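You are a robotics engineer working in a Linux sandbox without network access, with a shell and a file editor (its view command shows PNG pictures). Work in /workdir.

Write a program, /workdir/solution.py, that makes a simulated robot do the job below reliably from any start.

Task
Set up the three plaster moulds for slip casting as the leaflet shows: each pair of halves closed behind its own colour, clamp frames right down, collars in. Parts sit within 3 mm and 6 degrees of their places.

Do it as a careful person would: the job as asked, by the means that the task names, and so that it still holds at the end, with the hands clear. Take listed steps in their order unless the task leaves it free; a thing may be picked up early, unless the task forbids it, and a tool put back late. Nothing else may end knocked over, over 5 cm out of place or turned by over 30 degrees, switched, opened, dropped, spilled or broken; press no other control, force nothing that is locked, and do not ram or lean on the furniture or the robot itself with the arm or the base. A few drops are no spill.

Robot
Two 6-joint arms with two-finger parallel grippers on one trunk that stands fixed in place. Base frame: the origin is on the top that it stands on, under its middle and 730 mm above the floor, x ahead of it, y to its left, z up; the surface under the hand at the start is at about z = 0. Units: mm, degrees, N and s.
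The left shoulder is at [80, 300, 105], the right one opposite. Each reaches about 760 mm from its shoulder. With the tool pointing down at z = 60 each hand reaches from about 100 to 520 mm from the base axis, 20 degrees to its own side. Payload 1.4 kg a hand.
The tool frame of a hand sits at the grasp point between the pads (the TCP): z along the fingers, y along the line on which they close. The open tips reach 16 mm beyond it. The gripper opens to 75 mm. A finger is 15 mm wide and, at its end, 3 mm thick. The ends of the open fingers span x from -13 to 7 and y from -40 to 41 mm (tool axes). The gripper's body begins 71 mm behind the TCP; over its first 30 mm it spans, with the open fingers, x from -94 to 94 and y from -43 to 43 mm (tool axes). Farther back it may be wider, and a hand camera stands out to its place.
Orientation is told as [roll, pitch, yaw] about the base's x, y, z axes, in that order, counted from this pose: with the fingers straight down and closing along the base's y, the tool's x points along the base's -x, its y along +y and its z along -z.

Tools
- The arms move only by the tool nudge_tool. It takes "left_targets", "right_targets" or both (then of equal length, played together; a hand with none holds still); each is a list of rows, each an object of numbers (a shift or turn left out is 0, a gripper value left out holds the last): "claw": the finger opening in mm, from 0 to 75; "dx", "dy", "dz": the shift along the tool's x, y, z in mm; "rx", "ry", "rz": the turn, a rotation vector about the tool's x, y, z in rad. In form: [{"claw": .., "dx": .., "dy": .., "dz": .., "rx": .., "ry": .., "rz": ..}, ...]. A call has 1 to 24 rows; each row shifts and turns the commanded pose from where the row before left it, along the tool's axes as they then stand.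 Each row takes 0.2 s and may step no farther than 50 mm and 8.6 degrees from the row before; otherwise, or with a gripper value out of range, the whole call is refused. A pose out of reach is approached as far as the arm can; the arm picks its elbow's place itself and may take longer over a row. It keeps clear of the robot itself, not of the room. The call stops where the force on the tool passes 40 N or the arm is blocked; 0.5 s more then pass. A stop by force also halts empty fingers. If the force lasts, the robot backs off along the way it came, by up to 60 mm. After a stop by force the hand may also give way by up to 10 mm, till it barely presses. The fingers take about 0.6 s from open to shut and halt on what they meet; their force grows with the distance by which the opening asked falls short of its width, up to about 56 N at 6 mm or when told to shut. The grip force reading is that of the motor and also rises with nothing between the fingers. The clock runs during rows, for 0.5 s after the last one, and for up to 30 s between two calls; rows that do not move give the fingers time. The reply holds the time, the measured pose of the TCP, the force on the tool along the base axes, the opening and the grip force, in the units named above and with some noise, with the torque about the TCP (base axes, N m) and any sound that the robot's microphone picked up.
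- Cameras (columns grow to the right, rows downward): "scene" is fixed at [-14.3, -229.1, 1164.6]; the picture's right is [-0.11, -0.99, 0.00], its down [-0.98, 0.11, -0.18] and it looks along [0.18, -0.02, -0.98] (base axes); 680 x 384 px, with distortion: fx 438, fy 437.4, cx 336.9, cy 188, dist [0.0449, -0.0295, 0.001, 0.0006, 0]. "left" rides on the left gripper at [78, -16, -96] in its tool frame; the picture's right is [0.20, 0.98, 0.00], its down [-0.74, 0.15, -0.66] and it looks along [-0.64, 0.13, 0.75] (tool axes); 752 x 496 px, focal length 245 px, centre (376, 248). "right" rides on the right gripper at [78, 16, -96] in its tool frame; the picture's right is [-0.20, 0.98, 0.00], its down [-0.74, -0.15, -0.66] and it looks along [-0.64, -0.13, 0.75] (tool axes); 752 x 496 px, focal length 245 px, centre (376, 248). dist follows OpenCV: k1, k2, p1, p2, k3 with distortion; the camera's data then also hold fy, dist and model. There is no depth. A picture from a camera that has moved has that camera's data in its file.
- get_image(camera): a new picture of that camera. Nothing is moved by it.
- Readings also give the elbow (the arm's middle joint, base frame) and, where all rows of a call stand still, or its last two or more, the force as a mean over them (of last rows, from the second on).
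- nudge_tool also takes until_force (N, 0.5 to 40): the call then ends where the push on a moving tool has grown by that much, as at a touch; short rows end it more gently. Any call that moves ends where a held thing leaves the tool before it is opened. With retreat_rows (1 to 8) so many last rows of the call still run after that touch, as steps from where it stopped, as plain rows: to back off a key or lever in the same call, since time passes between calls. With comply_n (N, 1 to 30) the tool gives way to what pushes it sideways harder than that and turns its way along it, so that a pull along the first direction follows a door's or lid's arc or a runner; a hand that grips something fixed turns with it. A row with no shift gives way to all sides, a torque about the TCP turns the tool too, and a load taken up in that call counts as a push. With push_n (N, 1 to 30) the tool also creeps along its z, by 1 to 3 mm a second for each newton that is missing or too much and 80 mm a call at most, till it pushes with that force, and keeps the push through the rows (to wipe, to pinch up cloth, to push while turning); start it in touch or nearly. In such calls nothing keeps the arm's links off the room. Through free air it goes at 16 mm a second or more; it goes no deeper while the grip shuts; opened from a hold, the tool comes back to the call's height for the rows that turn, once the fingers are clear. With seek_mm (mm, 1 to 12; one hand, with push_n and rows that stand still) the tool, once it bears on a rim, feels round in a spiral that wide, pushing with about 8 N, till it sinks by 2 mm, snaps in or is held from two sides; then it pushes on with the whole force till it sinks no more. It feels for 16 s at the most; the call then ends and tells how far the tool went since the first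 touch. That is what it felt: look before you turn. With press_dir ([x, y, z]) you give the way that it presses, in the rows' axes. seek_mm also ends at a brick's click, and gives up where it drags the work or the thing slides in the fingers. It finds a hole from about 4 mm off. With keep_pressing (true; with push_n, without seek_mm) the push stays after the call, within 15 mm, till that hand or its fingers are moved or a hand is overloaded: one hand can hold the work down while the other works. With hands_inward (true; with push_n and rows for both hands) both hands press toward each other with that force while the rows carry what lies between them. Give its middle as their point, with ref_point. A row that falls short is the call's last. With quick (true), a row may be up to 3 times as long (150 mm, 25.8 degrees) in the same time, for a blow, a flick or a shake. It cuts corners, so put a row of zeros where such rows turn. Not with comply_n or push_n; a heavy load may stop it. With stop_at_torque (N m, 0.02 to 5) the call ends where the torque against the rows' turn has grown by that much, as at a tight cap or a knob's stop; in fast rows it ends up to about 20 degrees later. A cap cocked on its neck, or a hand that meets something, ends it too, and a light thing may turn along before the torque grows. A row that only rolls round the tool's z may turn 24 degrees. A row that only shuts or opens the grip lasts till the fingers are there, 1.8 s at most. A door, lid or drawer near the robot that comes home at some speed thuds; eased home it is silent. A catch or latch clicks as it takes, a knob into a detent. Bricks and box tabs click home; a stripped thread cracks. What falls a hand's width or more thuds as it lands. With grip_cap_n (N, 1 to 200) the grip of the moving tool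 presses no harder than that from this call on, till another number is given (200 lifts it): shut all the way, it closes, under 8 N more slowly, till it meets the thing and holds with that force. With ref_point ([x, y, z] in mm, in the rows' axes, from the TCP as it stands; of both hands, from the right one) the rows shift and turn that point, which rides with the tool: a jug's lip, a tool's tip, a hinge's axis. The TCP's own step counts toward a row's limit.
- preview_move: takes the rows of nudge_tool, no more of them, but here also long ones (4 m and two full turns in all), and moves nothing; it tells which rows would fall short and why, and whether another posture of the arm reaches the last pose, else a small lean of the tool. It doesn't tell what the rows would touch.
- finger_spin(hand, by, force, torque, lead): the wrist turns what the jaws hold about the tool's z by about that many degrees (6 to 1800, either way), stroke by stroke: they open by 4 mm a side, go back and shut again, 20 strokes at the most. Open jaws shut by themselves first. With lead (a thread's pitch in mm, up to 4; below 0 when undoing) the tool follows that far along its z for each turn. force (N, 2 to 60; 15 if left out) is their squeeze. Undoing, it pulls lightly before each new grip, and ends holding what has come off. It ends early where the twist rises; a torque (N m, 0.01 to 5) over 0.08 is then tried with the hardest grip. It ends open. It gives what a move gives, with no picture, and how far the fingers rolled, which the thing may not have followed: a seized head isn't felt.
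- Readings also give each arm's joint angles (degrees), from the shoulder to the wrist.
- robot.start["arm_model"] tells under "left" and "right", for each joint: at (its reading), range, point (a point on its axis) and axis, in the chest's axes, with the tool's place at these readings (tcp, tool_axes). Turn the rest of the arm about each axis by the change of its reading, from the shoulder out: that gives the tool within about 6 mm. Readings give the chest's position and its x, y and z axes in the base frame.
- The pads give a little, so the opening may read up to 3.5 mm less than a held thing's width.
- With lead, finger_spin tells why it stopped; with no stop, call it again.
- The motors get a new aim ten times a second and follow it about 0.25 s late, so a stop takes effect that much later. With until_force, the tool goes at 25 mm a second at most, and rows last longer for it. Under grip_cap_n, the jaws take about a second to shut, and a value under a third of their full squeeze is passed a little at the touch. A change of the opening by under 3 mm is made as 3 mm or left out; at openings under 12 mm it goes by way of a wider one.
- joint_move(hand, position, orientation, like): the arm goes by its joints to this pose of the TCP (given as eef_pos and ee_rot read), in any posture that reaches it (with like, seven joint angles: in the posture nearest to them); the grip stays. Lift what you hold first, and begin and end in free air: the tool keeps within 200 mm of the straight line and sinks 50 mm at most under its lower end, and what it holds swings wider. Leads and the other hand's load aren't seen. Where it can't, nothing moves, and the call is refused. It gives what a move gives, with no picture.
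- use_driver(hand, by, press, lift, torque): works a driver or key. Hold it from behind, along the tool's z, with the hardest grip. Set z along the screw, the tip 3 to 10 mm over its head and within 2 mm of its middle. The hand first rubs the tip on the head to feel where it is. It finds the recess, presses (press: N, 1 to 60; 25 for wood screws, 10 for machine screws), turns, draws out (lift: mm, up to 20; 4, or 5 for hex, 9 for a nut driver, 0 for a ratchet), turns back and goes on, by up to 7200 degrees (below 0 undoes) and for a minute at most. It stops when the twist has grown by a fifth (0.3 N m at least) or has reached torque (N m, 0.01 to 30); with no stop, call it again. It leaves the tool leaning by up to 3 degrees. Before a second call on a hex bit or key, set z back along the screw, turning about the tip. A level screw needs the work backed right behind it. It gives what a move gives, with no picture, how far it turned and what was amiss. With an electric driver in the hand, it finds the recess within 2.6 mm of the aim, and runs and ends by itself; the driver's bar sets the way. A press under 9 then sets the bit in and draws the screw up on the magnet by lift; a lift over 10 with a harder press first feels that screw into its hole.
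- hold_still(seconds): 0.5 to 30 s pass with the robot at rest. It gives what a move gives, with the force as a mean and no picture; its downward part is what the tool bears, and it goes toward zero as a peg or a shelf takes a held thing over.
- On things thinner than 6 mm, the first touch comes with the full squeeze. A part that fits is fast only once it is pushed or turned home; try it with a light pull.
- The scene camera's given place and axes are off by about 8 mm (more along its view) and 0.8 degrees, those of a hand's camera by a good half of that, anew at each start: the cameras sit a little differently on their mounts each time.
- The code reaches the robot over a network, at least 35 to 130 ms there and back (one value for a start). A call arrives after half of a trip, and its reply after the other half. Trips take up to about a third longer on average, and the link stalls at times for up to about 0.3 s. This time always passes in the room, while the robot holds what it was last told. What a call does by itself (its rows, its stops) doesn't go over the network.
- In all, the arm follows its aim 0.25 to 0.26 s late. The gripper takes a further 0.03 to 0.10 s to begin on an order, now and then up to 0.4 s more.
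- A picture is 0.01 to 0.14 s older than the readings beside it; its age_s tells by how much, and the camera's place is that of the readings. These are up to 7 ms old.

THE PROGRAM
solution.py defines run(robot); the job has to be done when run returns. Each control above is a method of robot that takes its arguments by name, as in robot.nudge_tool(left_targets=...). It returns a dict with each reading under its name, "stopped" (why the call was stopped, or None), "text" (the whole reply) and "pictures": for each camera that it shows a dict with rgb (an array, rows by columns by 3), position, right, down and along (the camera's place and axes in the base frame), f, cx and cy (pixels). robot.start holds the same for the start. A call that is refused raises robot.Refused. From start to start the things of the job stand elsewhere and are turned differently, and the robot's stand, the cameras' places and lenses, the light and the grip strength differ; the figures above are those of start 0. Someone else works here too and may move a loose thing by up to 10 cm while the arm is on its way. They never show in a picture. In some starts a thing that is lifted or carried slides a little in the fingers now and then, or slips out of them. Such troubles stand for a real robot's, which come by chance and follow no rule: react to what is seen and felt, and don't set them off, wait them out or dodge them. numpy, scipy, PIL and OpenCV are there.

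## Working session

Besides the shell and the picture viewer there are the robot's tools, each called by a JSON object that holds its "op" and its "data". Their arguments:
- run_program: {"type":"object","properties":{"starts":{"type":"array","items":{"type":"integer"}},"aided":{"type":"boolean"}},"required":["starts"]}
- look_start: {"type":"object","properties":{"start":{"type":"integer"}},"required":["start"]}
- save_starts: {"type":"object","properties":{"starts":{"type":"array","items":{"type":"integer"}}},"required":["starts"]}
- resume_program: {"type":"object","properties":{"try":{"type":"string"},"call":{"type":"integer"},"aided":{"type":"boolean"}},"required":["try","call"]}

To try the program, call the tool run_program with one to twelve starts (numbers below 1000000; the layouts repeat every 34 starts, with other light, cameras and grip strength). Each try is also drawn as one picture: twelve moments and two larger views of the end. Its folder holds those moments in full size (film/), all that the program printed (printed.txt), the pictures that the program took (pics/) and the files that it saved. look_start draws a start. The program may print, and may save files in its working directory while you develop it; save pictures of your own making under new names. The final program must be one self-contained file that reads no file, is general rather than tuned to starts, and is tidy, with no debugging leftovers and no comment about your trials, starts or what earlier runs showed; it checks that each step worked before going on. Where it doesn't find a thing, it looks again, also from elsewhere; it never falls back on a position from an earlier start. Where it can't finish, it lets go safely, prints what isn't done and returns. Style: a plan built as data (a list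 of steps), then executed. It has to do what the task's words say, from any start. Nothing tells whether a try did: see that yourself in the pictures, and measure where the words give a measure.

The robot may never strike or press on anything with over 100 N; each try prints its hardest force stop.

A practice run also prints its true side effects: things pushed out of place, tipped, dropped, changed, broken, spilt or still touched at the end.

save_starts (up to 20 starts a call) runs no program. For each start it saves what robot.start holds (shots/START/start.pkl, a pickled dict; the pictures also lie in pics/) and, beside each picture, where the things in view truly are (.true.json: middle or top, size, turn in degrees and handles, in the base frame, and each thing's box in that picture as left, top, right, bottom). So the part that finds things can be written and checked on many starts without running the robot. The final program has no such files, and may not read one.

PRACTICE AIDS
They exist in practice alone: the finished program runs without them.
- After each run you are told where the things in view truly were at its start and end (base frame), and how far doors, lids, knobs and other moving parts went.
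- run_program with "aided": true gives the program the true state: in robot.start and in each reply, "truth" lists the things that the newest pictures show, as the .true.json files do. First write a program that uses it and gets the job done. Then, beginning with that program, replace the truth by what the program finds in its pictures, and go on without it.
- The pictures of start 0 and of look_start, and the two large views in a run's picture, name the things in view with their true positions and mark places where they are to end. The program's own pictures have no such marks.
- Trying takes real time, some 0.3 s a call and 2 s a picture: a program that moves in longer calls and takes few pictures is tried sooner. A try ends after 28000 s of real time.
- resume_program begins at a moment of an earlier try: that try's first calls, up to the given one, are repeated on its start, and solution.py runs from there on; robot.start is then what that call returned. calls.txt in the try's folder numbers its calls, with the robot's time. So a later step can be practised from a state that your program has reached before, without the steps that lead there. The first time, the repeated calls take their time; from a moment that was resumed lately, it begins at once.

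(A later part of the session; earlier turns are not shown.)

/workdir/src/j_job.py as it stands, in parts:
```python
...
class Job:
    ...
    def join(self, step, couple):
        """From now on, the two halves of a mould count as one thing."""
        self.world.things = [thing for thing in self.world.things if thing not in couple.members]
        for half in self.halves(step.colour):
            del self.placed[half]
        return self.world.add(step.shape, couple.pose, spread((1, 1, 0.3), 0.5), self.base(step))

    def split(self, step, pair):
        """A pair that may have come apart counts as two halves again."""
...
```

View /workdir/runs/028_start339/film.png

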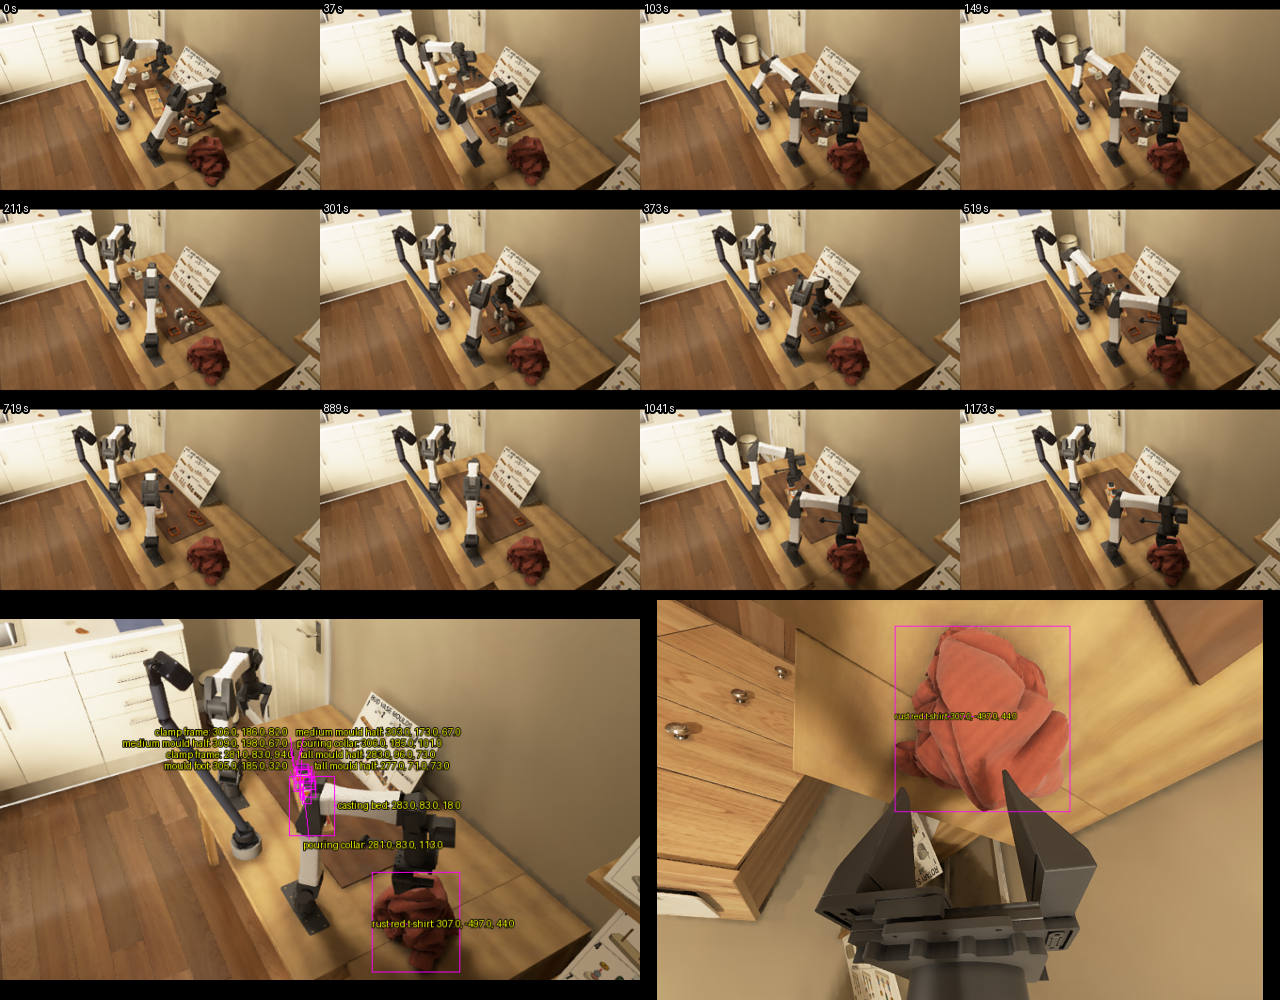

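```bash
cd /workdir; ls runs/028_start339 runs/028_start339/film; cat > ends028.txt <<'E'
306 B 107 -158 17 170|F 209 -180 36 -11|s 195 -177 64 169|s 219 -182 66 -12|R 207 -180 74 78|C -2 -140 95 0|F 3 -141 25 79|t 115 -162 73 -11|t 90 -158 71 170|R 0 -140 76 -10|C 102 -160 112 0|F 105 -160 30 -100|m -12 -139 60 170|m 13 -142 62 -10|R 102 -160 93 -11|C 206 -179 93 0
309 B 230 183 18 -89|F 232 289 32 -89|s 231 301 61 91|s 232 276 61 -89|R 234 183 94 1|C 231 289 89 0|F 235 78 32 -179|t 234 171 73 -89|t 233 196 73 91|R 236 79 82 2|C 233 183 113 0|F 233 183 31 1|m 236 66 67 -88|m 235 91 67 92|R 231 288 70 -179|C 236 78 101 0
312 B 276 -39 18 -24|F 180 6 31 -24|s 169 11 61 155|s 193 -1 61 -24|R 373 -79 82 -23|C 277 -37 113 0|F 277 -36 31 -114|t 265 -31 73 156|t 288 -42 73 -24|R 181 5 70 -25|C 375 -80 101 0|F 373 -77 32 156|m 361 -73 67 157|m 385 -84 67 -23|R 277 -37 94 -25|C 181 5 89 0
315 B 282 10 18 -5|F 177 23 31 -95|s 165 23 61 175|s 191 21 61 -5|R 178 22 70 85|C 387 3 101 0|F 387 4 32 -95|t 295 12 73 -5|t 269 14 73 174|R 388 4 82 -4|C 178 21 89 0|F 282 13 31 175|m 400 2 67 -4|m 375 5 67 176|R 282 13 94 -6|C 282 12 113 0
318 B 234 -61 18 145|F 232 -64 31 54|s 329 -132 61 -35|s 307 -117 61 145|R 232 -64 94 54|C 232 -64 113 0|F 319 -124 32 55|t 242 -71 73 -36|t 222 -56 73 144|R 318 -125 70 -35|C 318 -126 89 0|F 146 -2 31 -36|m 136 5 67 144|m 156 -10 67 -36|R 146 -3 82 -36|C 146 -2 101 0
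321 B 245 228 18 -60|F 248 230 31 -150|s 188 332 61 120|s 201 310 61 -60|R 301 138 82 -60|C 248 229 113 0|F 195 321 31 -60|t 242 240 73 121|t 255 219 73 -59|R 249 229 94 -59|C 300 139 101 0|F 301 139 32 30|m 307 128 67 -60|m 294 149 67 120|R 195 321 70 -60|C 195 320 89 0
324 B 296 171 18 -180|F 192 167 31 0|s 415 167 61 1|s 388 166 61 -179|R 401 166 70 -179|C 401 168 89 0|F 296 167 31 -90|t 283 166 73 -179|t 309 167 73 1|R 297 166 94 -88|C 192 166 101 0|F 402 167 32 -180|m 179 166 67 -179|m 204 167 67 1|R 191 167 82 -89|C 296 167 113 0
327 B 269 124 18 167|F 269 120 31 77|s 383 93 61 -13|s 359 99 61 167|R 372 96 70 -13|C 267 121 113 0|F 166 145 31 77|t 281 118 73 -13|t 256 124 73 167|R 166 145 82 -13|C 166 145 101 0|F 371 96 32 166|m 154 148 67 167|m 178 141 67 -13|R 269 121 94 -13|C 371 96 89 0
330 B 220 -75 18 141|F 219 -77 31 142|s 289 -135 61 141|s 310 -151 61 -39|R 136 -12 82 52|C 299 -143 89 0|F 300 -143 32 -38|t 228 -85 73 -39|t 208 -69 73 141|R 299 -143 70 -129|C 217 -78 113 0|F 136 -11 31 -128|m 146 -20 67 -39|m 126 -4 67 142|R 218 -77 94 -39|C 137 -12 101 0
333 B 230 102 18 92|F 224 207 31 1|s 229 10 61 92|s 229 -17 61 -88|R 229 -4 70 2|C 230 -2 89 0|F 227 102 31 92|t 226 114 73 93|t 228 89 73 -88|R 224 207 82 91|C 227 102 113 0|F 230 -3 32 2|m 224 219 67 91|m 224 194 67 -89|R 227 101 94 -88|C 224 207 101 0
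336 B 296 -152 18 -180|F 401 -154 32 90|s 415 -155 61 -1|s 389 -154 61 179|R 297 -155 94 0|C 401 -154 89 0|F 191 -155 31 180|t 284 -155 73 180|t 309 -156 73 0|R 402 -155 70 -91|C 298 -156 113 0|F 297 -155 31 0|m 204 -155 67 -1|m 178 -155 67 180|R 191 -155 82 -1|C 192 -155 101 0
339 B 283 83 18 76|F 305 185 32 166|t 277 71 73 -104|t 283 96 73 76|R 281 83 94 -14|C 306 185 101 0|F 280 84 31 -14|m 309 198 67 76|m 303 173 67 -104|R 306 186 82 -14|C 281 83 113 0
E
cat > t_txt.py <<'E'
import sys,numpy as np
Z={'F':(31.5,31.5,31.5),'H':(61,73,67),'R':(70,94,82),'C':(89,113,101)}
for line in open(sys.argv[1]):
    s,rest=line.split(' ',1); it=[(p.split()[0],np.array(p.split()[1:],float)) for p in rest.strip().split('|')]
    b=it[0][1]; a=np.radians(b[3]); R=np.array([[np.cos(a),np.sin(a)],[-np.sin(a),np.cos(a)]])
    rows=[]
    for n,v in it[1:]:
        p=R@(v[:2]-b[:2])-[0,3]; k=int(round(p[0]/105)); rows.append((n,k,p,v))
    F={k:(p,v) for n,k,p,v in rows if n=='F'}
    sl=(F[1][1][2]-F[-1][1][2])/210 if len(F)==3 else 0; sl*=abs(sl)>.02
    yaw=np.clip((F[1][0][1]-F[-1][0][1])/210,-.0087,.0087) if len(F)==3 else 0
    z0=F[0][1][2]-31.3 if sl else 0
    out=[];gaps=[];turn=0;dz=0
    for n,k,p,v in rows:
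        half=n in 'stm'
        if half: assert 'stm'[k+1]==n,'wrong colour'
        side=np.sign(p[0]+sl*(v[2]-b[2])-105*k)*half
        e=p-[105*k+12.5*side,105*k*yaw]+[sl*(v[2]-b[2]),0]
        z=v[2]-Z['H' if half else n][k+1]-sl*p[0]-z0; dz=max(dz,abs(z))
        if n!='C':
            d=v[3]-b[3]-(180 if side<0 else 0); m=360 if half else 90
            turn=max(turn,abs((d+m/2)%m-m/2))
        out.append((np.hypot(*e),'rbg'[k+1]+n))
    for k in(-1,0,1):
        h=[p for n,kk,p,v in rows if kk==k and n in 'stm']
        if len(h)==2: gaps.append(round(abs(h[0][0]-h[1][0]),1))
    print(s,'parts',len(rows),'tilt %.1f'%np.degrees(sl),'worst side',' '.join('%s=%.1f'%(o[1],o[0]) for o in sorted(out)[::-1][:3]),'| worst z %.1f turn %.0f'%(dz,turn),'half spacing',gaps)
E
python t_txt.py ends028.txt; for r in runs/028_*; do echo $r $(grep -ci "left the tool" $r/calls.txt) $(grep -ci "thud" $r/calls.txt); done; head -5 runs/028_start339/calls.txt | cut -c1-200
```

```text
runs/028_start339:
calls.txt
film
film.png
pics
printed.txt
solution.py

runs/028_start339/film:
00_0s.png
01_37s.png
02_103s.png
03_149s.png
04_211s.png
05_301s.png
06_373s.png
07_519s.png
08_719s.png
09_889s.png
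10_1041s.png
11_1173s.png
306 parts 15 tilt -3.0 worst side gC=1.6 gm=1.6 bt=1.4 | worst z 1.3 turn 2 half spacing [np.float64(24.5), np.float64(25.3), np.float64(25.1)]
309 parts 15 tilt 0.0 worst side gR=1.8 gC=1.5 gm=1.4 | worst z 0.5 turn 1 half spacing [np.float64(25.0), np.float64(25.0), np.float64(25.0)]
312 parts 15 tilt 0.0 worst side gC=2.4 rs=1.7 gF=1.2 | worst z 0.5 turn 1 half spacing [np.float64(26.8), np.float64(25.5), np.float64(26.4)]
315 parts 15 tilt 0.0 worst side rC=1.5 gR=1.3 bC=1.0 | worst z 0.5 turn 1 half spacing [np.float64(26.1), np.float64(26.1), np.float64(25.2)]
318 parts 15 tilt -0.0 worst side rC=2.0 rs=1.1 gF=1.1 | worst z 0.5 turn 1 half spacing [np.float64(26.6), np.float64(25.0), np.float64(25.0)]
321 parts 15 tilt 0.0 worst side bR=1.5 bt=1.2 rs=1.1 | worst z 0.5 turn 1 half spacing [np.float64(25.6), np.float64(24.7), np.float64(24.7)]
324 parts 15 tilt -0.0 worst side gC=2.2 bR=2.2 gm=2.1 | worst z 0.5 turn 2 half spacing [np.float64(27.0), np.float64(26.0), np.float64(25.0)]
327 parts 15 tilt -0.0 worst side gm=1.7 rR=1.7 bC=1.3 | worst z 0.5 turn 1 half spacing [np.float64(24.7), np.float64(25.7), np.float64(25.0)]
330 parts 15 tilt -0.0 worst side bC=1.3 rs=1.2 bF=0.9 | worst z 0.5 turn 1 half spacing [np.float64(26.4), np.float64(25.6), np.float64(25.6)]
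333 parts 15 tilt -0.0 worst side rs=2.0 rR=1.4 rC=1.1 | worst z 0.5 turn 1 half spacing [np.float64(27.0), np.float64(25.1), np.float64(25.0)]
336 parts 15 tilt -0.0 worst side bC=2.2 rs=1.6 bt=1.1 | worst z 0.5 turn 1 half spacing [np.float64(26.0), np.float64(25.0), np.float64(26.0)]
339 parts 10 tilt 0.0 worst side bR=1.2 bC=1.2 gC=0.8 | worst z 0.5 turn 0 half spacing [np.float64(25.7), np.float64(25.7)]
runs/028_start306 0 0
runs/028_start309 0 0
runs/028_start312 0 0
runs/028_start315 0 0
runs/028_start318 0 0
runs/028_start321 0 0
runs/028_start324 0 0
runs/028_start327 0 0
runs/028_start330 0 0
runs/028_start333 0 0
runs/028_start336 0 0
runs/028_start339 0 0
1 2.3 s nudge_tool
2 2.4 s get_image
3 2.5 s get_image
4 5.5 s nudge_tool
5 5.5 s get_image
```

```bash
cd /workdir; ls runs/028_start339/pics | tail -16; ls runs/028_start339/pics | wc -l; python - <<'E'
import glob,cv2,numpy as np
f=sorted(glob.glob('/workdir/runs/028_start339/pics/*.png')+glob.glob('/workdir/runs/028_start339/pics/*.jpg'),key=lambda s:int(s.split('/')[-1].split('_')[0]))[-6:]
ims=[cv2.resize(cv2.imread(x),(752,496)) for x in f]
cv2.imwrite('/workdir/v/a.png',np.vstack([np.hstack(ims[i:i+2]) for i in (0,2,4)])); print(f)
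E
```

```text
863_left.json
863_left.png
867_left.json
867_left.png
870_left.json
870_left.png
873_left.json
873_left.png
876_left.json
876_left.png
879_left.json
879_left.png
884_left.json
884_left.png
887_left.json
887_left.png
672
['/workdir/runs/028_start339/pics/870_left.png', '/workdir/runs/028_start339/pics/873_left.png', '/workdir/runs/028_start339/pics/876_left.png', '/workdir/runs/028_start339/pics/879_left.png', '/workdir/runs/028_start339/pics/884_left.png', '/workdir/runs/028_start339/pics/887_left.png']
```

View /workdir/v/a.png

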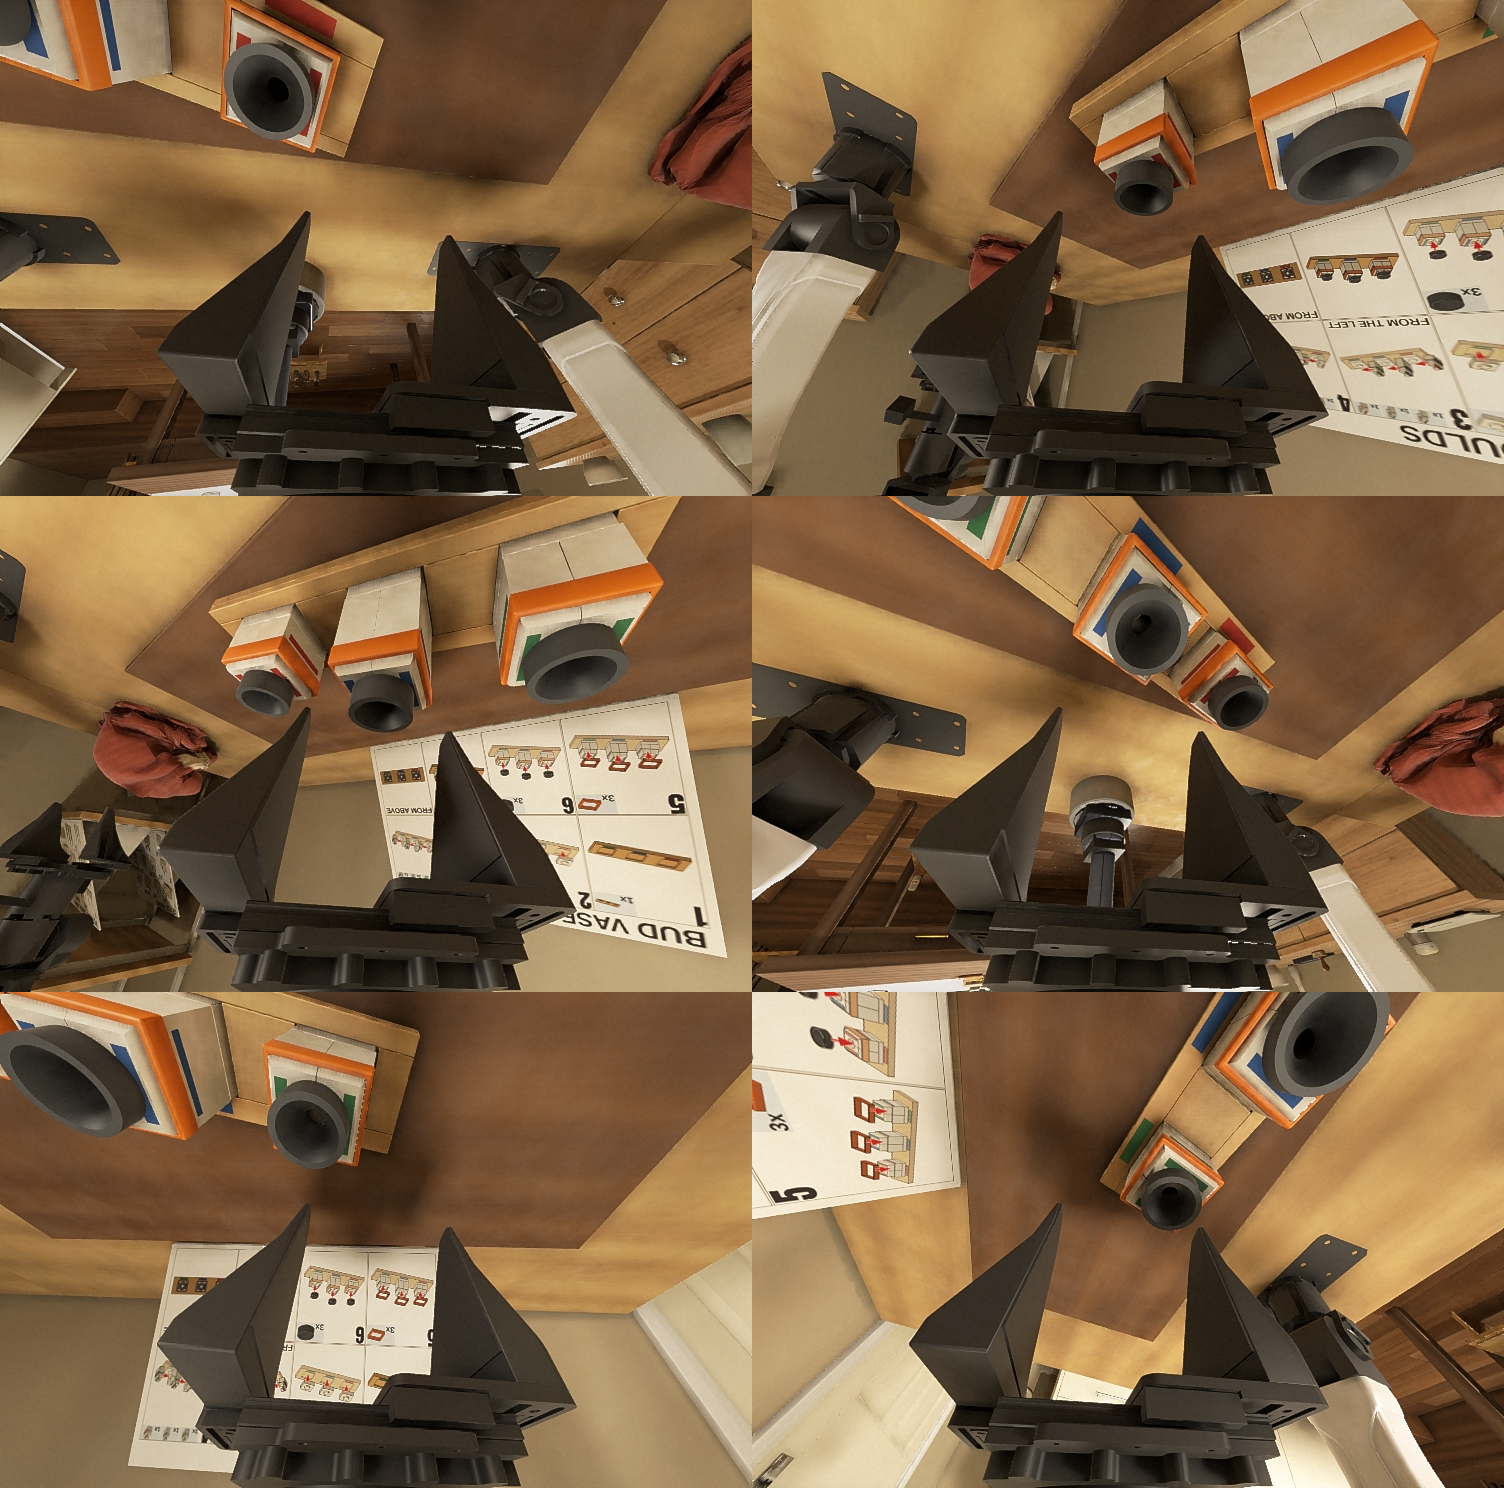

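{"op": "run_program", "data": {"starts": [307,308,310,311,313,314,316,317,319,320,322]}}

```text
start 307: the program ran to its end; ended at 1040 s after 725 calls; force stops 0; side effects: none; picture: runs/029_start307/film.png
truly, at the start (base frame, mm): casting bed middle [204.0, 26.0, 18.0], turned 126.0 degrees; mould foot middle [247.0, 233.0, 21.0], turned 15.0 degrees; short mould half middle [361.0, 276.0, 32.0], turned -59.0 degrees; short mould half middle [356.0, -174.0, 32.0], turned -139.0 degrees; clamp frame middle [255.0, -280.0, 17.0], turned -90.0 degrees; pouring collar middle [455.0, 250.0, 22.0], turned -90.0 degrees; mould foot middle [338.0, -337.0, 21.0], turned -92.0 degrees; tall mould half middle [120.0, -178.0, 35.0], turned -105.0 degrees; tall mould half middle [368.0, 465.0, 41.0], turned -130.0 degrees; clamp frame middle [463.0, -177.0, 17.0], turned 100.0 degrees; pouring collar middle [455.0, 325.0, 22.0], turned -90.0 degrees; mould foot middle [174.0, 425.0, 18.0], turned 10.0 degrees; medium mould half middle [199.0, -366.0, 35.0], turned -33.0 degrees; medium mould half middle [339.0, 354.0, 38.0], turned 121.0 degrees; clamp frame middle [455.0, -285.0, 17.0], turned -90.0 degrees; pouring collar middle [442.0, 420.0, 22.0], turned 51.0 degrees
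truly, at the end (base frame, mm): casting bed middle [205.0, 26.0, 18.0], turned 126.0 degrees; mould foot middle [203.0, 24.0, 31.0], turned -144.0 degrees; short mould half middle [257.0, -51.0, 61.0], turned 125.0 degrees; short mould half middle [272.0, -72.0, 61.0], turned -55.0 degrees; clamp frame middle [264.0, -62.0, 70.0], turned 35.0 degrees; pouring collar middle [203.0, 23.0, 113.0], turned -128.0 degrees; mould foot middle [265.0, -61.0, 32.0], turned 36.0 degrees; tall mould half middle [210.0, 14.0, 73.0], turned -55.0 degrees; tall mould half middle [195.0, 34.0, 73.0], turned 125.0 degrees; clamp frame middle [141.0, 108.0, 82.0], turned 127.0 degrees; pouring collar middle [264.0, -62.0, 89.0], turned -117.0 degrees; mould foot middle [141.0, 109.0, 31.0], turned 127.0 degrees; medium mould half middle [133.0, 119.0, 67.0], turned 126.0 degrees; medium mould half middle [149.0, 98.0, 67.0], turned -53.0 degrees; clamp frame middle [203.0, 24.0, 94.0], turned -55.0 degrees; pouring collar middle [140.0, 108.0, 101.0], turned 58.0 degrees
All three moulds are set up.

start 308: the program ran to its end; ended at 1347 s after 935 calls; force stops 0; side effects: none; picture: runs/029_start308/film.png
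truly, at the start (base frame, mm): casting bed middle [243.0, 45.0, 18.0], turned 6.0 degrees; mould foot middle [260.0, 215.0, 21.0], turned 141.0 degrees; short mould half middle [166.0, 159.0, 29.0], turned -57.0 degrees; short mould half middle [266.0, -266.0, 32.0], turned 169.0 degrees; clamp frame middle [249.0, -345.0, 17.0], turned -90.0 degrees; pouring collar middle [469.0, 107.0, 22.0], turned 59.0 degrees; mould foot middle [187.0, -245.0, 21.0], turned -116.0 degrees; tall mould half middle [150.0, -375.0, 39.0], turned 67.0 degrees; tall mould half middle [334.0, 425.0, 14.0], turned -113.0 degrees; clamp frame middle [464.0, -271.0, 17.0], turned 105.0 degrees; pouring collar middle [450.0, 259.0, 22.0], turned -90.0 degrees; mould foot middle [197.0, 329.0, 21.0], turned 147.0 degrees; medium mould half middle [285.0, -447.0, 29.0], turned -127.0 degrees; medium mould half middle [552.0, 382.0, 15.0], turned -164.0 degrees; clamp frame middle [449.0, -351.0, 17.0], turned -90.0 degrees; pouring collar middle [446.0, 345.0, 22.0], turned -156.0 degrees
truly, at the end (base frame, mm): casting bed middle [243.0, 45.0, 18.0], turned 6.0 degrees; mould foot middle [243.0, 48.0, 31.0], turned 96.0 degrees; short mould half middle [151.0, 37.0, 61.0], turned 6.0 degrees; short mould half middle [125.0, 33.0, 61.0], turned -173.0 degrees; clamp frame middle [242.0, 48.0, 94.0], turned 6.0 degrees; pouring collar middle [347.0, 59.0, 101.0], turned 24.0 degrees; mould foot middle [348.0, 59.0, 32.0], turned 7.0 degrees; tall mould half middle [255.0, 49.0, 73.0], turned 6.0 degrees; tall mould half middle [230.0, 46.0, 73.0], turned -174.0 degrees; clamp frame middle [348.0, 60.0, 82.0], turned -83.0 degrees; pouring collar middle [243.0, 47.0, 113.0], turned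 -53.0 degrees; mould foot middle [138.0, 35.0, 31.0], turned 96.0 degrees; medium mould half middle [335.0, 58.0, 67.0], turned -174.0 degrees; medium mould half middle [360.0, 61.0, 67.0], turned 7.0 degrees; clamp frame middle [138.0, 36.0, 70.0], turned 7.0 degrees; pouring collar middle [139.0, 37.0, 89.0], turned 169.0 degrees
All three moulds are set up.

start 310: the program ran to its end; ended at 1085 s after 840 calls; force stops 0; side effects: none; picture: runs/029_start310/film.png
truly, at the start (base frame, mm): casting bed middle [287.0, 85.0, 18.0], turned -173.0 degrees; mould foot middle [183.0, 330.0, 19.0], turned -136.0 degrees; short mould half middle [133.0, 201.0, 23.0], turned -133.0 degrees; short mould half middle [75.0, -99.0, 23.0], turned -101.0 degrees; clamp frame middle [255.0, -230.0, 17.0], turned -90.0 degrees; pouring collar middle [466.0, 231.0, 22.0], turned 145.0 degrees; mould foot middle [165.0, -262.0, 17.0], turned -106.0 degrees; tall mould half middle [293.0, -369.0, 35.0], turned -79.0 degrees; tall mould half middle [351.0, 496.0, 44.0], turned -36.0 degrees; clamp frame middle [455.0, -140.0, 17.0], turned -90.0 degrees; pouring collar middle [455.0, 375.0, 22.0], turned -90.0 degrees; medium mould half middle [412.0, -358.0, 29.0], turned -97.0 degrees; medium mould half middle [301.0, 357.0, 38.0], turned 6.0 degrees; clamp frame middle [455.0, -235.0, 17.0], turned -90.0 degrees; pouring collar middle [447.0, 459.0, 22.0], turned 103.0 degrees; mould parts board middle [355.0, 100.0, 5.0], turned -90.0 degrees
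truly, at the end (base frame, mm): casting bed middle [287.0, 85.0, 18.0], turned -173.0 degrees; mould foot middle [287.0, 81.0, 31.0], turned -173.0 degrees; short mould half middle [380.0, 95.0, 61.0], turned -174.0 degrees; short mould half middle [405.0, 97.0, 61.0], turned 7.0 degrees; clamp frame middle [288.0, 81.0, 94.0], turned 7.0 degrees; pouring collar middle [393.0, 95.0, 89.0], turned 110.0 degrees; mould foot middle [183.0, 69.0, 31.0], turned 97.0 degrees; tall mould half middle [275.0, 80.0, 73.0], turned -172.0 degrees; tall mould half middle [300.0, 83.0, 73.0], turned 8.0 degrees; clamp frame middle [393.0, 97.0, 70.0], turned 96.0 degrees; pouring collar middle [183.0, 69.0, 101.0], turned -143.0 degrees; mould foot middle [392.0, 96.0, 32.0], turned -173.0 degrees; medium mould half middle [170.0, 67.0, 67.0], turned -174.0 degrees; medium mould half middle [195.0, 70.0, 67.0], turned 7.0 degrees; clamp frame middle [183.0, 69.0, 82.0], turned 6.0 degrees; pouring collar middle [287.0, 81.0, 113.0], turned 128.0 degrees
All three moulds are set up.

start 311: the program ran to its end; ended at 1295 s after 937 calls; force stops 0; side effects: none; picture: runs/029_start311/film.png
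truly, at the start (base frame, mm): casting bed middle [271.0, 62.0, 18.0], turned -81.0 degrees; mould foot middle [168.0, 284.0, 17.0], turned 37.0 degrees; short mould half middle [355.0, 284.0, 32.0], turned 90.0 degrees; short mould half middle [377.0, -260.0, 32.0], turned 29.0 degrees; clamp frame middle [275.0, -286.0, 17.0], turned -171.0 degrees; pouring collar middle [465.0, 257.0, 22.0], turned -96.0 degrees; mould foot middle [244.0, -165.0, 21.0], turned 160.0 degrees; tall mould half middle [72.0, -157.0, 35.0], turned 48.0 degrees; tall mould half middle [355.0, 401.0, 44.0], turned -90.0 degrees; clamp frame middle [455.0, -190.0, 17.0], turned -90.0 degrees; pouring collar middle [455.0, 325.0, 22.0], turned -90.0 degrees; mould foot middle [230.0, 445.0, 21.0], turned 28.0 degrees; medium mould half middle [316.0, -423.0, 29.0], turned -107.0 degrees; medium mould half middle [355.0, 343.0, 38.0], turned -90.0 degrees; clamp frame middle [455.0, -285.0, 17.0], turned -90.0 degrees; pouring collar middle [458.0, 418.0, 22.0], turned 33.0 degrees
truly, at the end (base frame, mm): casting bed middle [271.0, 61.0, 18.0], turned -81.0 degrees; mould foot middle [274.0, 62.0, 31.0], turned -171.0 degrees; short mould half middle [255.0, 178.0, 61.0], turned 100.0 degrees; short mould half middle [260.0, 152.0, 61.0], turned -80.0 degrees; clamp frame middle [257.0, 165.0, 70.0], turned 100.0 degrees; pouring collar middle [258.0, 165.0, 89.0], turned -145.0 degrees; mould foot middle [292.0, -43.0, 32.0], turned 99.0 degrees; tall mould half middle [277.0, 48.0, 73.0], turned -81.0 degrees; tall mould half middle [272.0, 74.0, 73.0], turned 100.0 degrees; clamp frame middle [293.0, -43.0, 82.0], turned -82.0 degrees; pouring collar middle [293.0, -43.0,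 101.0], turned -33.0 degrees; mould foot middle [258.0, 165.0, 32.0], turned 9.0 degrees; medium mould half middle [294.0, -55.0, 67.0], turned -81.0 degrees; medium mould half middle [291.0, -30.0, 67.0], turned 98.0 degrees; clamp frame middle [275.0, 61.0, 94.0], turned 9.0 degrees; pouring collar middle [275.0, 61.0, 113.0], turned -58.0 degrees
All three moulds are set up.

start 313: the program ran to its end; ended at 1101 s after 780 calls; force stops 0; side effects: none; picture: runs/029_start313/film.png
truly, at the start (base frame, mm): casting bed middle [209.0, -5.0, 18.0], turned 50.0 degrees; mould foot middle [199.0, 211.0, 21.0], turned 11.0 degrees; short mould half middle [355.0, 234.0, 32.0], turned 90.0 degrees; short mould half middle [355.0, -289.0, 32.0], turned -90.0 degrees; clamp frame middle [255.0, -330.0, 17.0], turned -90.0 degrees; pouring collar middle [455.0, 200.0, 22.0], turned -90.0 degrees; mould foot middle [206.0, -228.0, 21.0], turned 62.0 degrees; tall mould half middle [354.0, -380.0, 44.0], turned -16.0 degrees; tall mould half middle [298.0, 370.0, 44.0], turned -8.0 degrees; clamp frame middle [455.0, -240.0, 17.0], turned -90.0 degrees; pouring collar middle [455.0, 275.0, 22.0], turned -90.0 degrees; medium mould half middle [226.0, -422.0, 34.0], turned 0.0 degrees; medium mould half middle [355.0, 293.0, 38.0], turned -90.0 degrees; clamp frame middle [455.0, -335.0, 17.0], turned -90.0 degrees; pouring collar middle [455.0, 350.0, 22.0], turned -90.0 degrees; mould parts board middle [355.0, 0.0, 5.0], turned -90.0 degrees
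truly, at the end (base frame, mm): casting bed middle [209.0, -5.0, 18.0], turned 50.0 degrees; mould foot middle [275.0, 77.0, 32.0], turned 50.0 degrees; short mould half middle [148.0, -74.0, 61.0], turned 50.0 degrees; short mould half middle [131.0, -93.0, 61.0], turned -130.0 degrees; clamp frame middle [140.0, -83.0, 70.0], turned 50.0 degrees; pouring collar middle [275.0, 77.0, 101.0], turned -52.0 degrees; mould foot middle [207.0, -3.0, 31.0], turned 140.0 degrees; tall mould half middle [215.0, 6.0, 73.0], turned 50.0 degrees; tall mould half middle [199.0, -13.0, 73.0], turned -130.0 degrees; clamp frame middle [274.0, 77.0, 82.0], turned -40.0 degrees; pouring collar middle [139.0, -84.0, 89.0], turned -82.0 degrees; mould foot middle [139.0, -83.0, 31.0], turned 49.0 degrees; medium mould half middle [283.0, 86.0, 67.0], turned 50.0 degrees; medium mould half middle [267.0, 67.0, 67.0], turned -130.0 degrees; clamp frame middle [207.0, -3.0, 94.0], turned -40.0 degrees; pouring collar middle [208.0, -3.0, 113.0], turned -52.0 degrees
All three moulds are set up.

start 314: the program ran to its end; ended at 1779 s after 1215 calls; force stops 0; side effects: none; picture: runs/029_start314/film.png
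truly, at the start (base frame, mm): casting bed middle [230.0, 2.0, 18.0], turned 171.0 degrees; mould foot middle [-9.0, 137.0, 12.0], turned 5.0 degrees; short mould half middle [227.0, 255.0, 32.0], turned 153.0 degrees; short mould half middle [212.0, -367.0, 29.0], turned -129.0 degrees; clamp frame middle [205.0, -280.0, 17.0], turned -90.0 degrees; pouring collar middle [419.0, 153.0, 22.0], turned -34.0 degrees; mould foot middle [205.0, -138.0, 21.0], turned 117.0 degrees; tall mould half middle [305.0, -176.0, 44.0], turned 90.0 degrees; tall mould half middle [305.0, 401.0, 44.0], turned -90.0 degrees; clamp frame middle [405.0, -190.0, 17.0], turned -90.0 degrees; pouring collar middle [420.0, 327.0, 22.0], turned 170.0 degrees; mould foot middle [120.0, 433.0, 17.0], turned -137.0 degrees; medium mould half middle [305.0, -256.0, 38.0], turned -134.0 degrees; medium mould half middle [305.0, 343.0, 38.0], turned -90.0 degrees; clamp frame middle [427.0, -289.0, 17.0], turned -143.0 degrees; pouring collar middle [405.0, 400.0, 22.0], turned -90.0 degrees
truly, at the end (base frame, mm): casting bed middle [233.0, 7.0, 18.0], turned 170.0 degrees; mould foot middle [335.0, -15.0, 32.0], turned 169.0 degrees; short mould half middle [349.0, -18.0, 61.0], turned -10.0 degrees; short mould half middle [323.0, -13.0, 61.0], turned 169.0 degrees; clamp frame middle [128.0, 22.0, 82.0], turned 81.0 degrees; pouring collar middle [337.0, -16.0, 89.0], turned -137.0 degrees; mould foot middle [233.0, 4.0, 31.0], turned -10.0 degrees; tall mould half middle [219.0, 7.0, 73.0], turned 169.0 degrees; tall mould half middle [245.0, 1.0, 73.0], turned -11.0 degrees; clamp frame middle [232.0, 4.0, 94.0], turned -11.0 degrees; pouring collar middle [231.0, 4.0, 113.0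], turned 146.0 degrees; mould foot middle [128.0, 24.0, 31.0], turned 170.0 degrees; medium mould half middle [115.0, 25.0, 67.0], turned 172.0 degrees; medium mould half middle [141.0, 21.0, 67.0], turned -9.0 degrees; clamp frame middle [336.0, -15.0, 70.0], turned -11.0 degrees; pouring collar middle [128.0, 22.0, 101.0], turned -81.0 degrees
All three moulds are set up.

start 316: the program ran to its end; ended at 1138 s after 847 calls; force stops 0; side effects: none; picture: runs/029_start316/film.png
truly, at the start (base frame, mm): casting bed middle [265.0, -51.0, 18.0], turned -161.0 degrees; mould foot middle [315.0, 235.0, 21.0], turned 89.0 degrees; short mould half middle [165.0, 151.0, 28.0], turned -130.0 degrees; short mould half middle [170.0, -376.0, 29.0], turned -126.0 degrees; clamp frame middle [255.0, -330.0, 17.0], turned -90.0 degrees; pouring collar middle [446.0, 157.0, 22.0], turned -60.0 degrees; mould foot middle [349.0, -443.0, 12.0], turned -66.0 degrees; tall mould half middle [230.0, -222.0, 44.0], turned -97.0 degrees; tall mould half middle [568.0, 343.0, 15.0], turned -157.0 degrees; clamp frame middle [455.0, -240.0, 17.0], turned -90.0 degrees; pouring collar middle [455.0, 275.0, 22.0], turned -90.0 degrees; mould foot middle [257.0, 388.0, 21.0], turned -130.0 degrees; medium mould half middle [372.0, -240.0, 38.0], turned 133.0 degrees; medium mould half middle [309.0, 302.0, 38.0], turned -89.0 degrees; clamp frame middle [455.0, -335.0, 17.0], turned -90.0 degrees; pouring collar middle [440.0, 384.0, 22.0], turned 147.0 degrees
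truly, at the end (base frame, mm): casting bed middle [265.0, -51.0, 18.0], turned -161.0 degrees; mould foot middle [365.0, -19.0, 32.0], turned 19.0 degrees; short mould half middle [377.0, -15.0, 61.0], turned 19.0 degrees; short mould half middle [354.0, -23.0, 61.0], turned -161.0 degrees; clamp frame middle [167.0, -89.0, 82.0], turned -161.0 degrees; pouring collar middle [366.0, -19.0, 89.0], turned -161.0 degrees; mould foot middle [167.0, -88.0, 31.0], turned -71.0 degrees; tall mould half middle [278.0, -49.0, 73.0], turned 20.0 degrees; tall mould half middle [253.0, -58.0, 73.0], turned -160.0 degrees; clamp frame middle [266.0, -54.0, 94.0], turned -70.0 degrees; pouring collar middle [265.0, -54.0, 113.0], turned -153.0 degrees; mould foot middle [267.0, -53.0, 31.0], turned 19.0 degrees; medium mould half middle [155.0, -93.0, 67.0], turned -161.0 degrees; medium mould half middle [179.0, -84.0, 67.0], turned 19.0 degrees; clamp frame middle [365.0, -18.0, 70.0], turned 109.0 degrees; pouring collar middle [166.0, -90.0, 101.0], turned 124.0 degrees
All three moulds are set up.

start 317: the program ran to its end; ended at 1094 s after 830 calls; force stops 0; side effects: none; picture: runs/029_start317/film.png
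truly, at the start (base frame, mm): casting bed middle [286.0, -53.0, 18.0], turned 87.0 degrees; mould foot middle [163.0, 75.0, 17.0], turned 170.0 degrees; short mould half middle [82.0, 126.0, 23.0], turned 23.0 degrees; short mould half middle [366.0, -299.0, 32.0], turned 15.0 degrees; clamp frame middle [253.0, -326.0, 17.0], turned -90.0 degrees; pouring collar middle [451.0, 205.0, 22.0], turned -90.0 degrees; mould foot middle [169.0, -252.0, 17.0], turned 157.0 degrees; tall mould half middle [219.0, -453.0, 15.0], turned 78.0 degrees; tall mould half middle [350.0, 356.0, 44.0], turned -90.0 degrees; clamp frame middle [453.0, -235.0, 17.0], turned -90.0 degrees; pouring collar middle [450.0, 280.0, 22.0], turned -90.0 degrees; mould foot middle [177.0, 356.0, 19.0], turned 101.0 degrees; medium mould half middle [322.0, -435.0, 15.0], turned 95.0 degrees; medium mould half middle [350.0, 298.0, 38.0], turned -90.0 degrees; clamp frame middle [453.0, -330.0, 17.0], turned -90.0 degrees; pouring collar middle [442.0, 370.0, 22.0], turned 33.0 degrees
truly, at the end (base frame, mm): casting bed middle [286.0, -53.0, 18.0], turned 87.0 degrees; mould foot middle [278.0, -158.0, 32.0], turned -93.0 degrees; short mould half middle [278.0, -144.0, 61.0], turned 86.0 degrees; short mould half middle [277.0, -171.0, 61.0], turned -94.0 degrees; clamp frame middle [288.0, 52.0, 82.0], turned 86.0 degrees; pouring collar middle [288.0, 54.0, 101.0], turned -165.0 degrees; mould foot middle [288.0, 51.0, 32.0], turned -3.0 degrees; tall mould half middle [284.0, -40.0, 73.0], turned 87.0 degrees; tall mould half middle [282.0, -66.0, 73.0], turned -93.0 degrees; clamp frame middle [277.0, -158.0, 70.0], turned -94.0 degrees; pouring collar middle [283.0, -54.0, 113.0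], turned -74.0 degrees; mould foot middle [284.0, -53.0, 31.0], turned -93.0 degrees; medium mould half middle [289.0, 65.0, 67.0], turned 86.0 degrees; medium mould half middle [288.0, 39.0, 67.0], turned -94.0 degrees; clamp frame middle [283.0, -53.0, 94.0], turned -3.0 degrees; pouring collar middle [277.0, -158.0, 89.0], turned 57.0 degrees
All three moulds are set up.

start 319: the program ran to its end; ended at 1195 s after 886 calls; force stops 0; side effects: none; picture: runs/029_start319/film.png
truly, at the start (base frame, mm): casting bed middle [236.0, 124.0, 18.0], turned 151.0 degrees; mould foot middle [175.0, 359.0, 18.0], turned -127.0 degrees; short mould half middle [272.0, 393.0, 32.0], turned 16.0 degrees; short mould half middle [368.0, -279.0, 23.0], turned 78.0 degrees; clamp frame middle [255.0, -180.0, 17.0], turned -90.0 degrees; pouring collar middle [470.0, 271.0, 22.0], turned -61.0 degrees; mould foot middle [223.0, -43.0, 21.0], turned -10.0 degrees; tall mould half middle [373.0, -161.0, 44.0], turned -131.0 degrees; tall mould half middle [330.0, 538.0, 44.0], turned -170.0 degrees; clamp frame middle [455.0, -90.0, 17.0], turned -90.0 degrees; pouring collar middle [455.0, 425.0, 22.0], turned -90.0 degrees; mould foot middle [234.0, 541.0, 21.0], turned -142.0 degrees; medium mould half middle [239.0, -276.0, 34.0], turned 3.0 degrees; medium mould half middle [355.0, 443.0, 38.0], turned -90.0 degrees; clamp frame middle [455.0, -185.0, 17.0], turned -90.0 degrees; pouring collar middle [455.0, 500.0, 22.0], turned -90.0 degrees
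truly, at the end (base frame, mm): casting bed middle [237.0, 124.0, 18.0], turned 151.0 degrees; mould foot middle [143.0, 172.0, 31.0], turned 151.0 degrees; short mould half middle [339.0, 63.0, 61.0], turned -29.0 degrees; short mould half middle [316.0, 76.0, 61.0], turned 151.0 degrees; clamp frame middle [144.0, 172.0, 82.0], turned -29.0 degrees; pouring collar middle [328.0, 69.0, 89.0], turned -88.0 degrees; mould foot middle [235.0, 122.0, 31.0], turned -119.0 degrees; tall mould half middle [225.0, 127.0, 73.0], turned 151.0 degrees; tall mould half middle [247.0, 115.0, 73.0], turned -29.0 degrees; clamp frame middle [236.0, 121.0, 94.0], turned -29.0 degrees; pouring collar middle [235.0, 120.0, 113.0], turned -60.0 degrees; mould foot middle [327.0, 70.0, 32.0], turned -30.0 degrees; medium mould half middle [133.0, 178.0, 67.0], turned 151.0 degrees; medium mould half middle [155.0, 166.0, 67.0], turned -29.0 degrees; clamp frame middle [328.0, 70.0, 70.0], turned -29.0 degrees; pouring collar middle [144.0, 172.0, 101.0], turned -149.0 degrees
All three moulds are set up.

start 320: the program ran to its end; ended at 1266 s after 957 calls; force stops 0; side effects: none; picture: runs/029_start320/film.png
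truly, at the start (base frame, mm): casting bed middle [192.0, -122.0, 18.0], turned 172.0 degrees; mould foot middle [175.0, 30.0, 18.0], turned -87.0 degrees; short mould half middle [269.0, 13.0, 32.0], turned 63.0 degrees; short mould half middle [330.0, -438.0, 32.0], turned -49.0 degrees; clamp frame middle [242.0, -521.0, 17.0], turned 24.0 degrees; pouring collar middle [442.0, -79.0, 22.0], turned -50.0 degrees; mould foot middle [176.0, -439.0, 18.0], turned -176.0 degrees; tall mould half middle [255.0, -652.0, 14.0], turned 120.0 degrees; tall mould half middle [355.0, 151.0, 44.0], turned -90.0 degrees; clamp frame middle [471.0, -463.0, 17.0], turned -177.0 degrees; pouring collar middle [448.0, 68.0, 22.0], turned -31.0 degrees; mould foot middle [167.0, 120.0, 17.0], turned 2.0 degrees; medium mould half middle [386.0, -610.0, 35.0], turned -119.0 degrees; medium mould half middle [355.0, 93.0, 38.0], turned -90.0 degrees; clamp frame middle [455.0, -535.0, 17.0], turned -90.0 degrees; pouring collar middle [455.0, 150.0, 22.0], turned -90.0 degrees
truly, at the end (base frame, mm): casting bed middle [191.0, -121.0, 18.0], turned 171.0 degrees; mould foot middle [189.0, -124.0, 31.0], turned 172.0 degrees; short mould half middle [303.0, -142.0, 67.0], turned -9.0 degrees; short mould half middle [277.0, -136.0, 66.0], turned 171.0 degrees; clamp frame middle [82.0, -108.0, 76.0], turned -9.0 degrees; pouring collar middle [80.0, -108.0, 95.0], turned 76.0 degrees; mould foot middle [85.0, -108.0, 26.0], turned 171.0 degrees; tall mould half middle [174.0, -123.0, 72.0], turned 170.0 degrees; tall mould half middle [199.0, -127.0, 74.0], turned -10.0 degrees; clamp frame middle [290.0, -139.0, 76.0], turned -9.0 degrees; pouring collar middle [185.0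, -126.0, 113.0], turned -17.0 degrees; mould foot middle [292.0, -139.0, 37.0], turned -9.0 degrees; medium mould half middle [70.0, -106.0, 60.0], turned 171.0 degrees; medium mould half middle [95.0, -111.0, 62.0], turned -9.0 degrees; clamp frame middle [185.0, -125.0, 94.0], turned -10.0 degrees; pouring collar middle [290.0, -140.0, 95.0], turned 108.0 degrees
All three moulds are set up.

start 322: the program ran to its end; ended at 1144 s after 793 calls; force stops 0; side effects: none; picture: runs/029_start322/film.png
truly, at the start (base frame, mm): casting bed middle [222.0, 97.0, 18.0], turned 90.0 degrees; mould foot middle [213.0, 331.0, 21.0], turned 156.0 degrees; short mould half middle [355.0, 334.0, 32.0], turned 90.0 degrees; clamp frame middle [255.0, -230.0, 17.0], turned -90.0 degrees; pouring collar middle [465.0, 265.0, 22.0], turned 49.0 degrees; mould foot middle [362.0, -322.0, 17.0], turned -88.0 degrees; tall mould half middle [355.0, -126.0, 44.0], turned 90.0 degrees; tall mould half middle [379.0, 476.0, 44.0], turned -155.0 degrees; clamp frame middle [455.0, -140.0, 17.0], turned -90.0 degrees; pouring collar middle [455.0, 375.0, 22.0], turned -90.0 degrees; mould foot middle [220.0, 468.0, 21.0], turned -26.0 degrees; medium mould half middle [240.0, -359.0, 29.0], turned -130.0 degrees; medium mould half middle [355.0, 393.0, 38.0], turned -90.0 degrees; clamp frame middle [455.0, -235.0, 17.0], turned -90.0 degrees; pouring collar middle [455.0, 450.0, 22.0], turned -90.0 degrees; mould parts board middle [355.0, 100.0, 5.0], turned -90.0 degrees
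truly, at the end (base frame, mm): casting bed middle [223.0, 97.0, 18.0], turned 90.0 degrees; mould foot middle [221.0, 97.0, 31.0], turned 0.0 degrees; short mould half middle [221.0, 6.0, 61.0], turned 90.0 degrees; clamp frame middle [221.0, -7.0, 70.0], turned 90.0 degrees; pouring collar middle [220.0, -8.0, 89.0], turned -13.0 degrees; tall mould half middle [222.0, 111.0, 73.0], turned 90.0 degrees; tall mould half middle [220.0, 85.0, 73.0], turned -89.0 degrees; clamp frame middle [221.0, 98.0, 94.0], turned -90.0 degrees; pouring collar middle [220.0, 203.0, 101.0], turned -73.0 degrees; mould foot middle [220.0, 202.0, 31.0], turned -180.0 degrees; medium mould half middle [220.0, 215.0, 67.0], turned 89.0 degrees; medium mould half middle [220.0, 190.0, 67.0], turned -91.0 degrees; clamp frame middle [221.0, 203.0, 82.0], turned -1.0 degrees; pouring collar middle [221.0, 99.0, 113.0], turned -120.0 degrees; rust red t-shirt middle [307.0, -497.0, 44.0], its own corners (two of the hem, then the upper outer ends) [[213.0, -505.0, 3.0], [317.0, -479.0, 2.0], [226.0, -626.0, 12.0], [238.0, -438.0, 1.0]], the middle of its top edge [417.0, -529.0, 5.0], 12% lying open
All three moulds are set up.
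```

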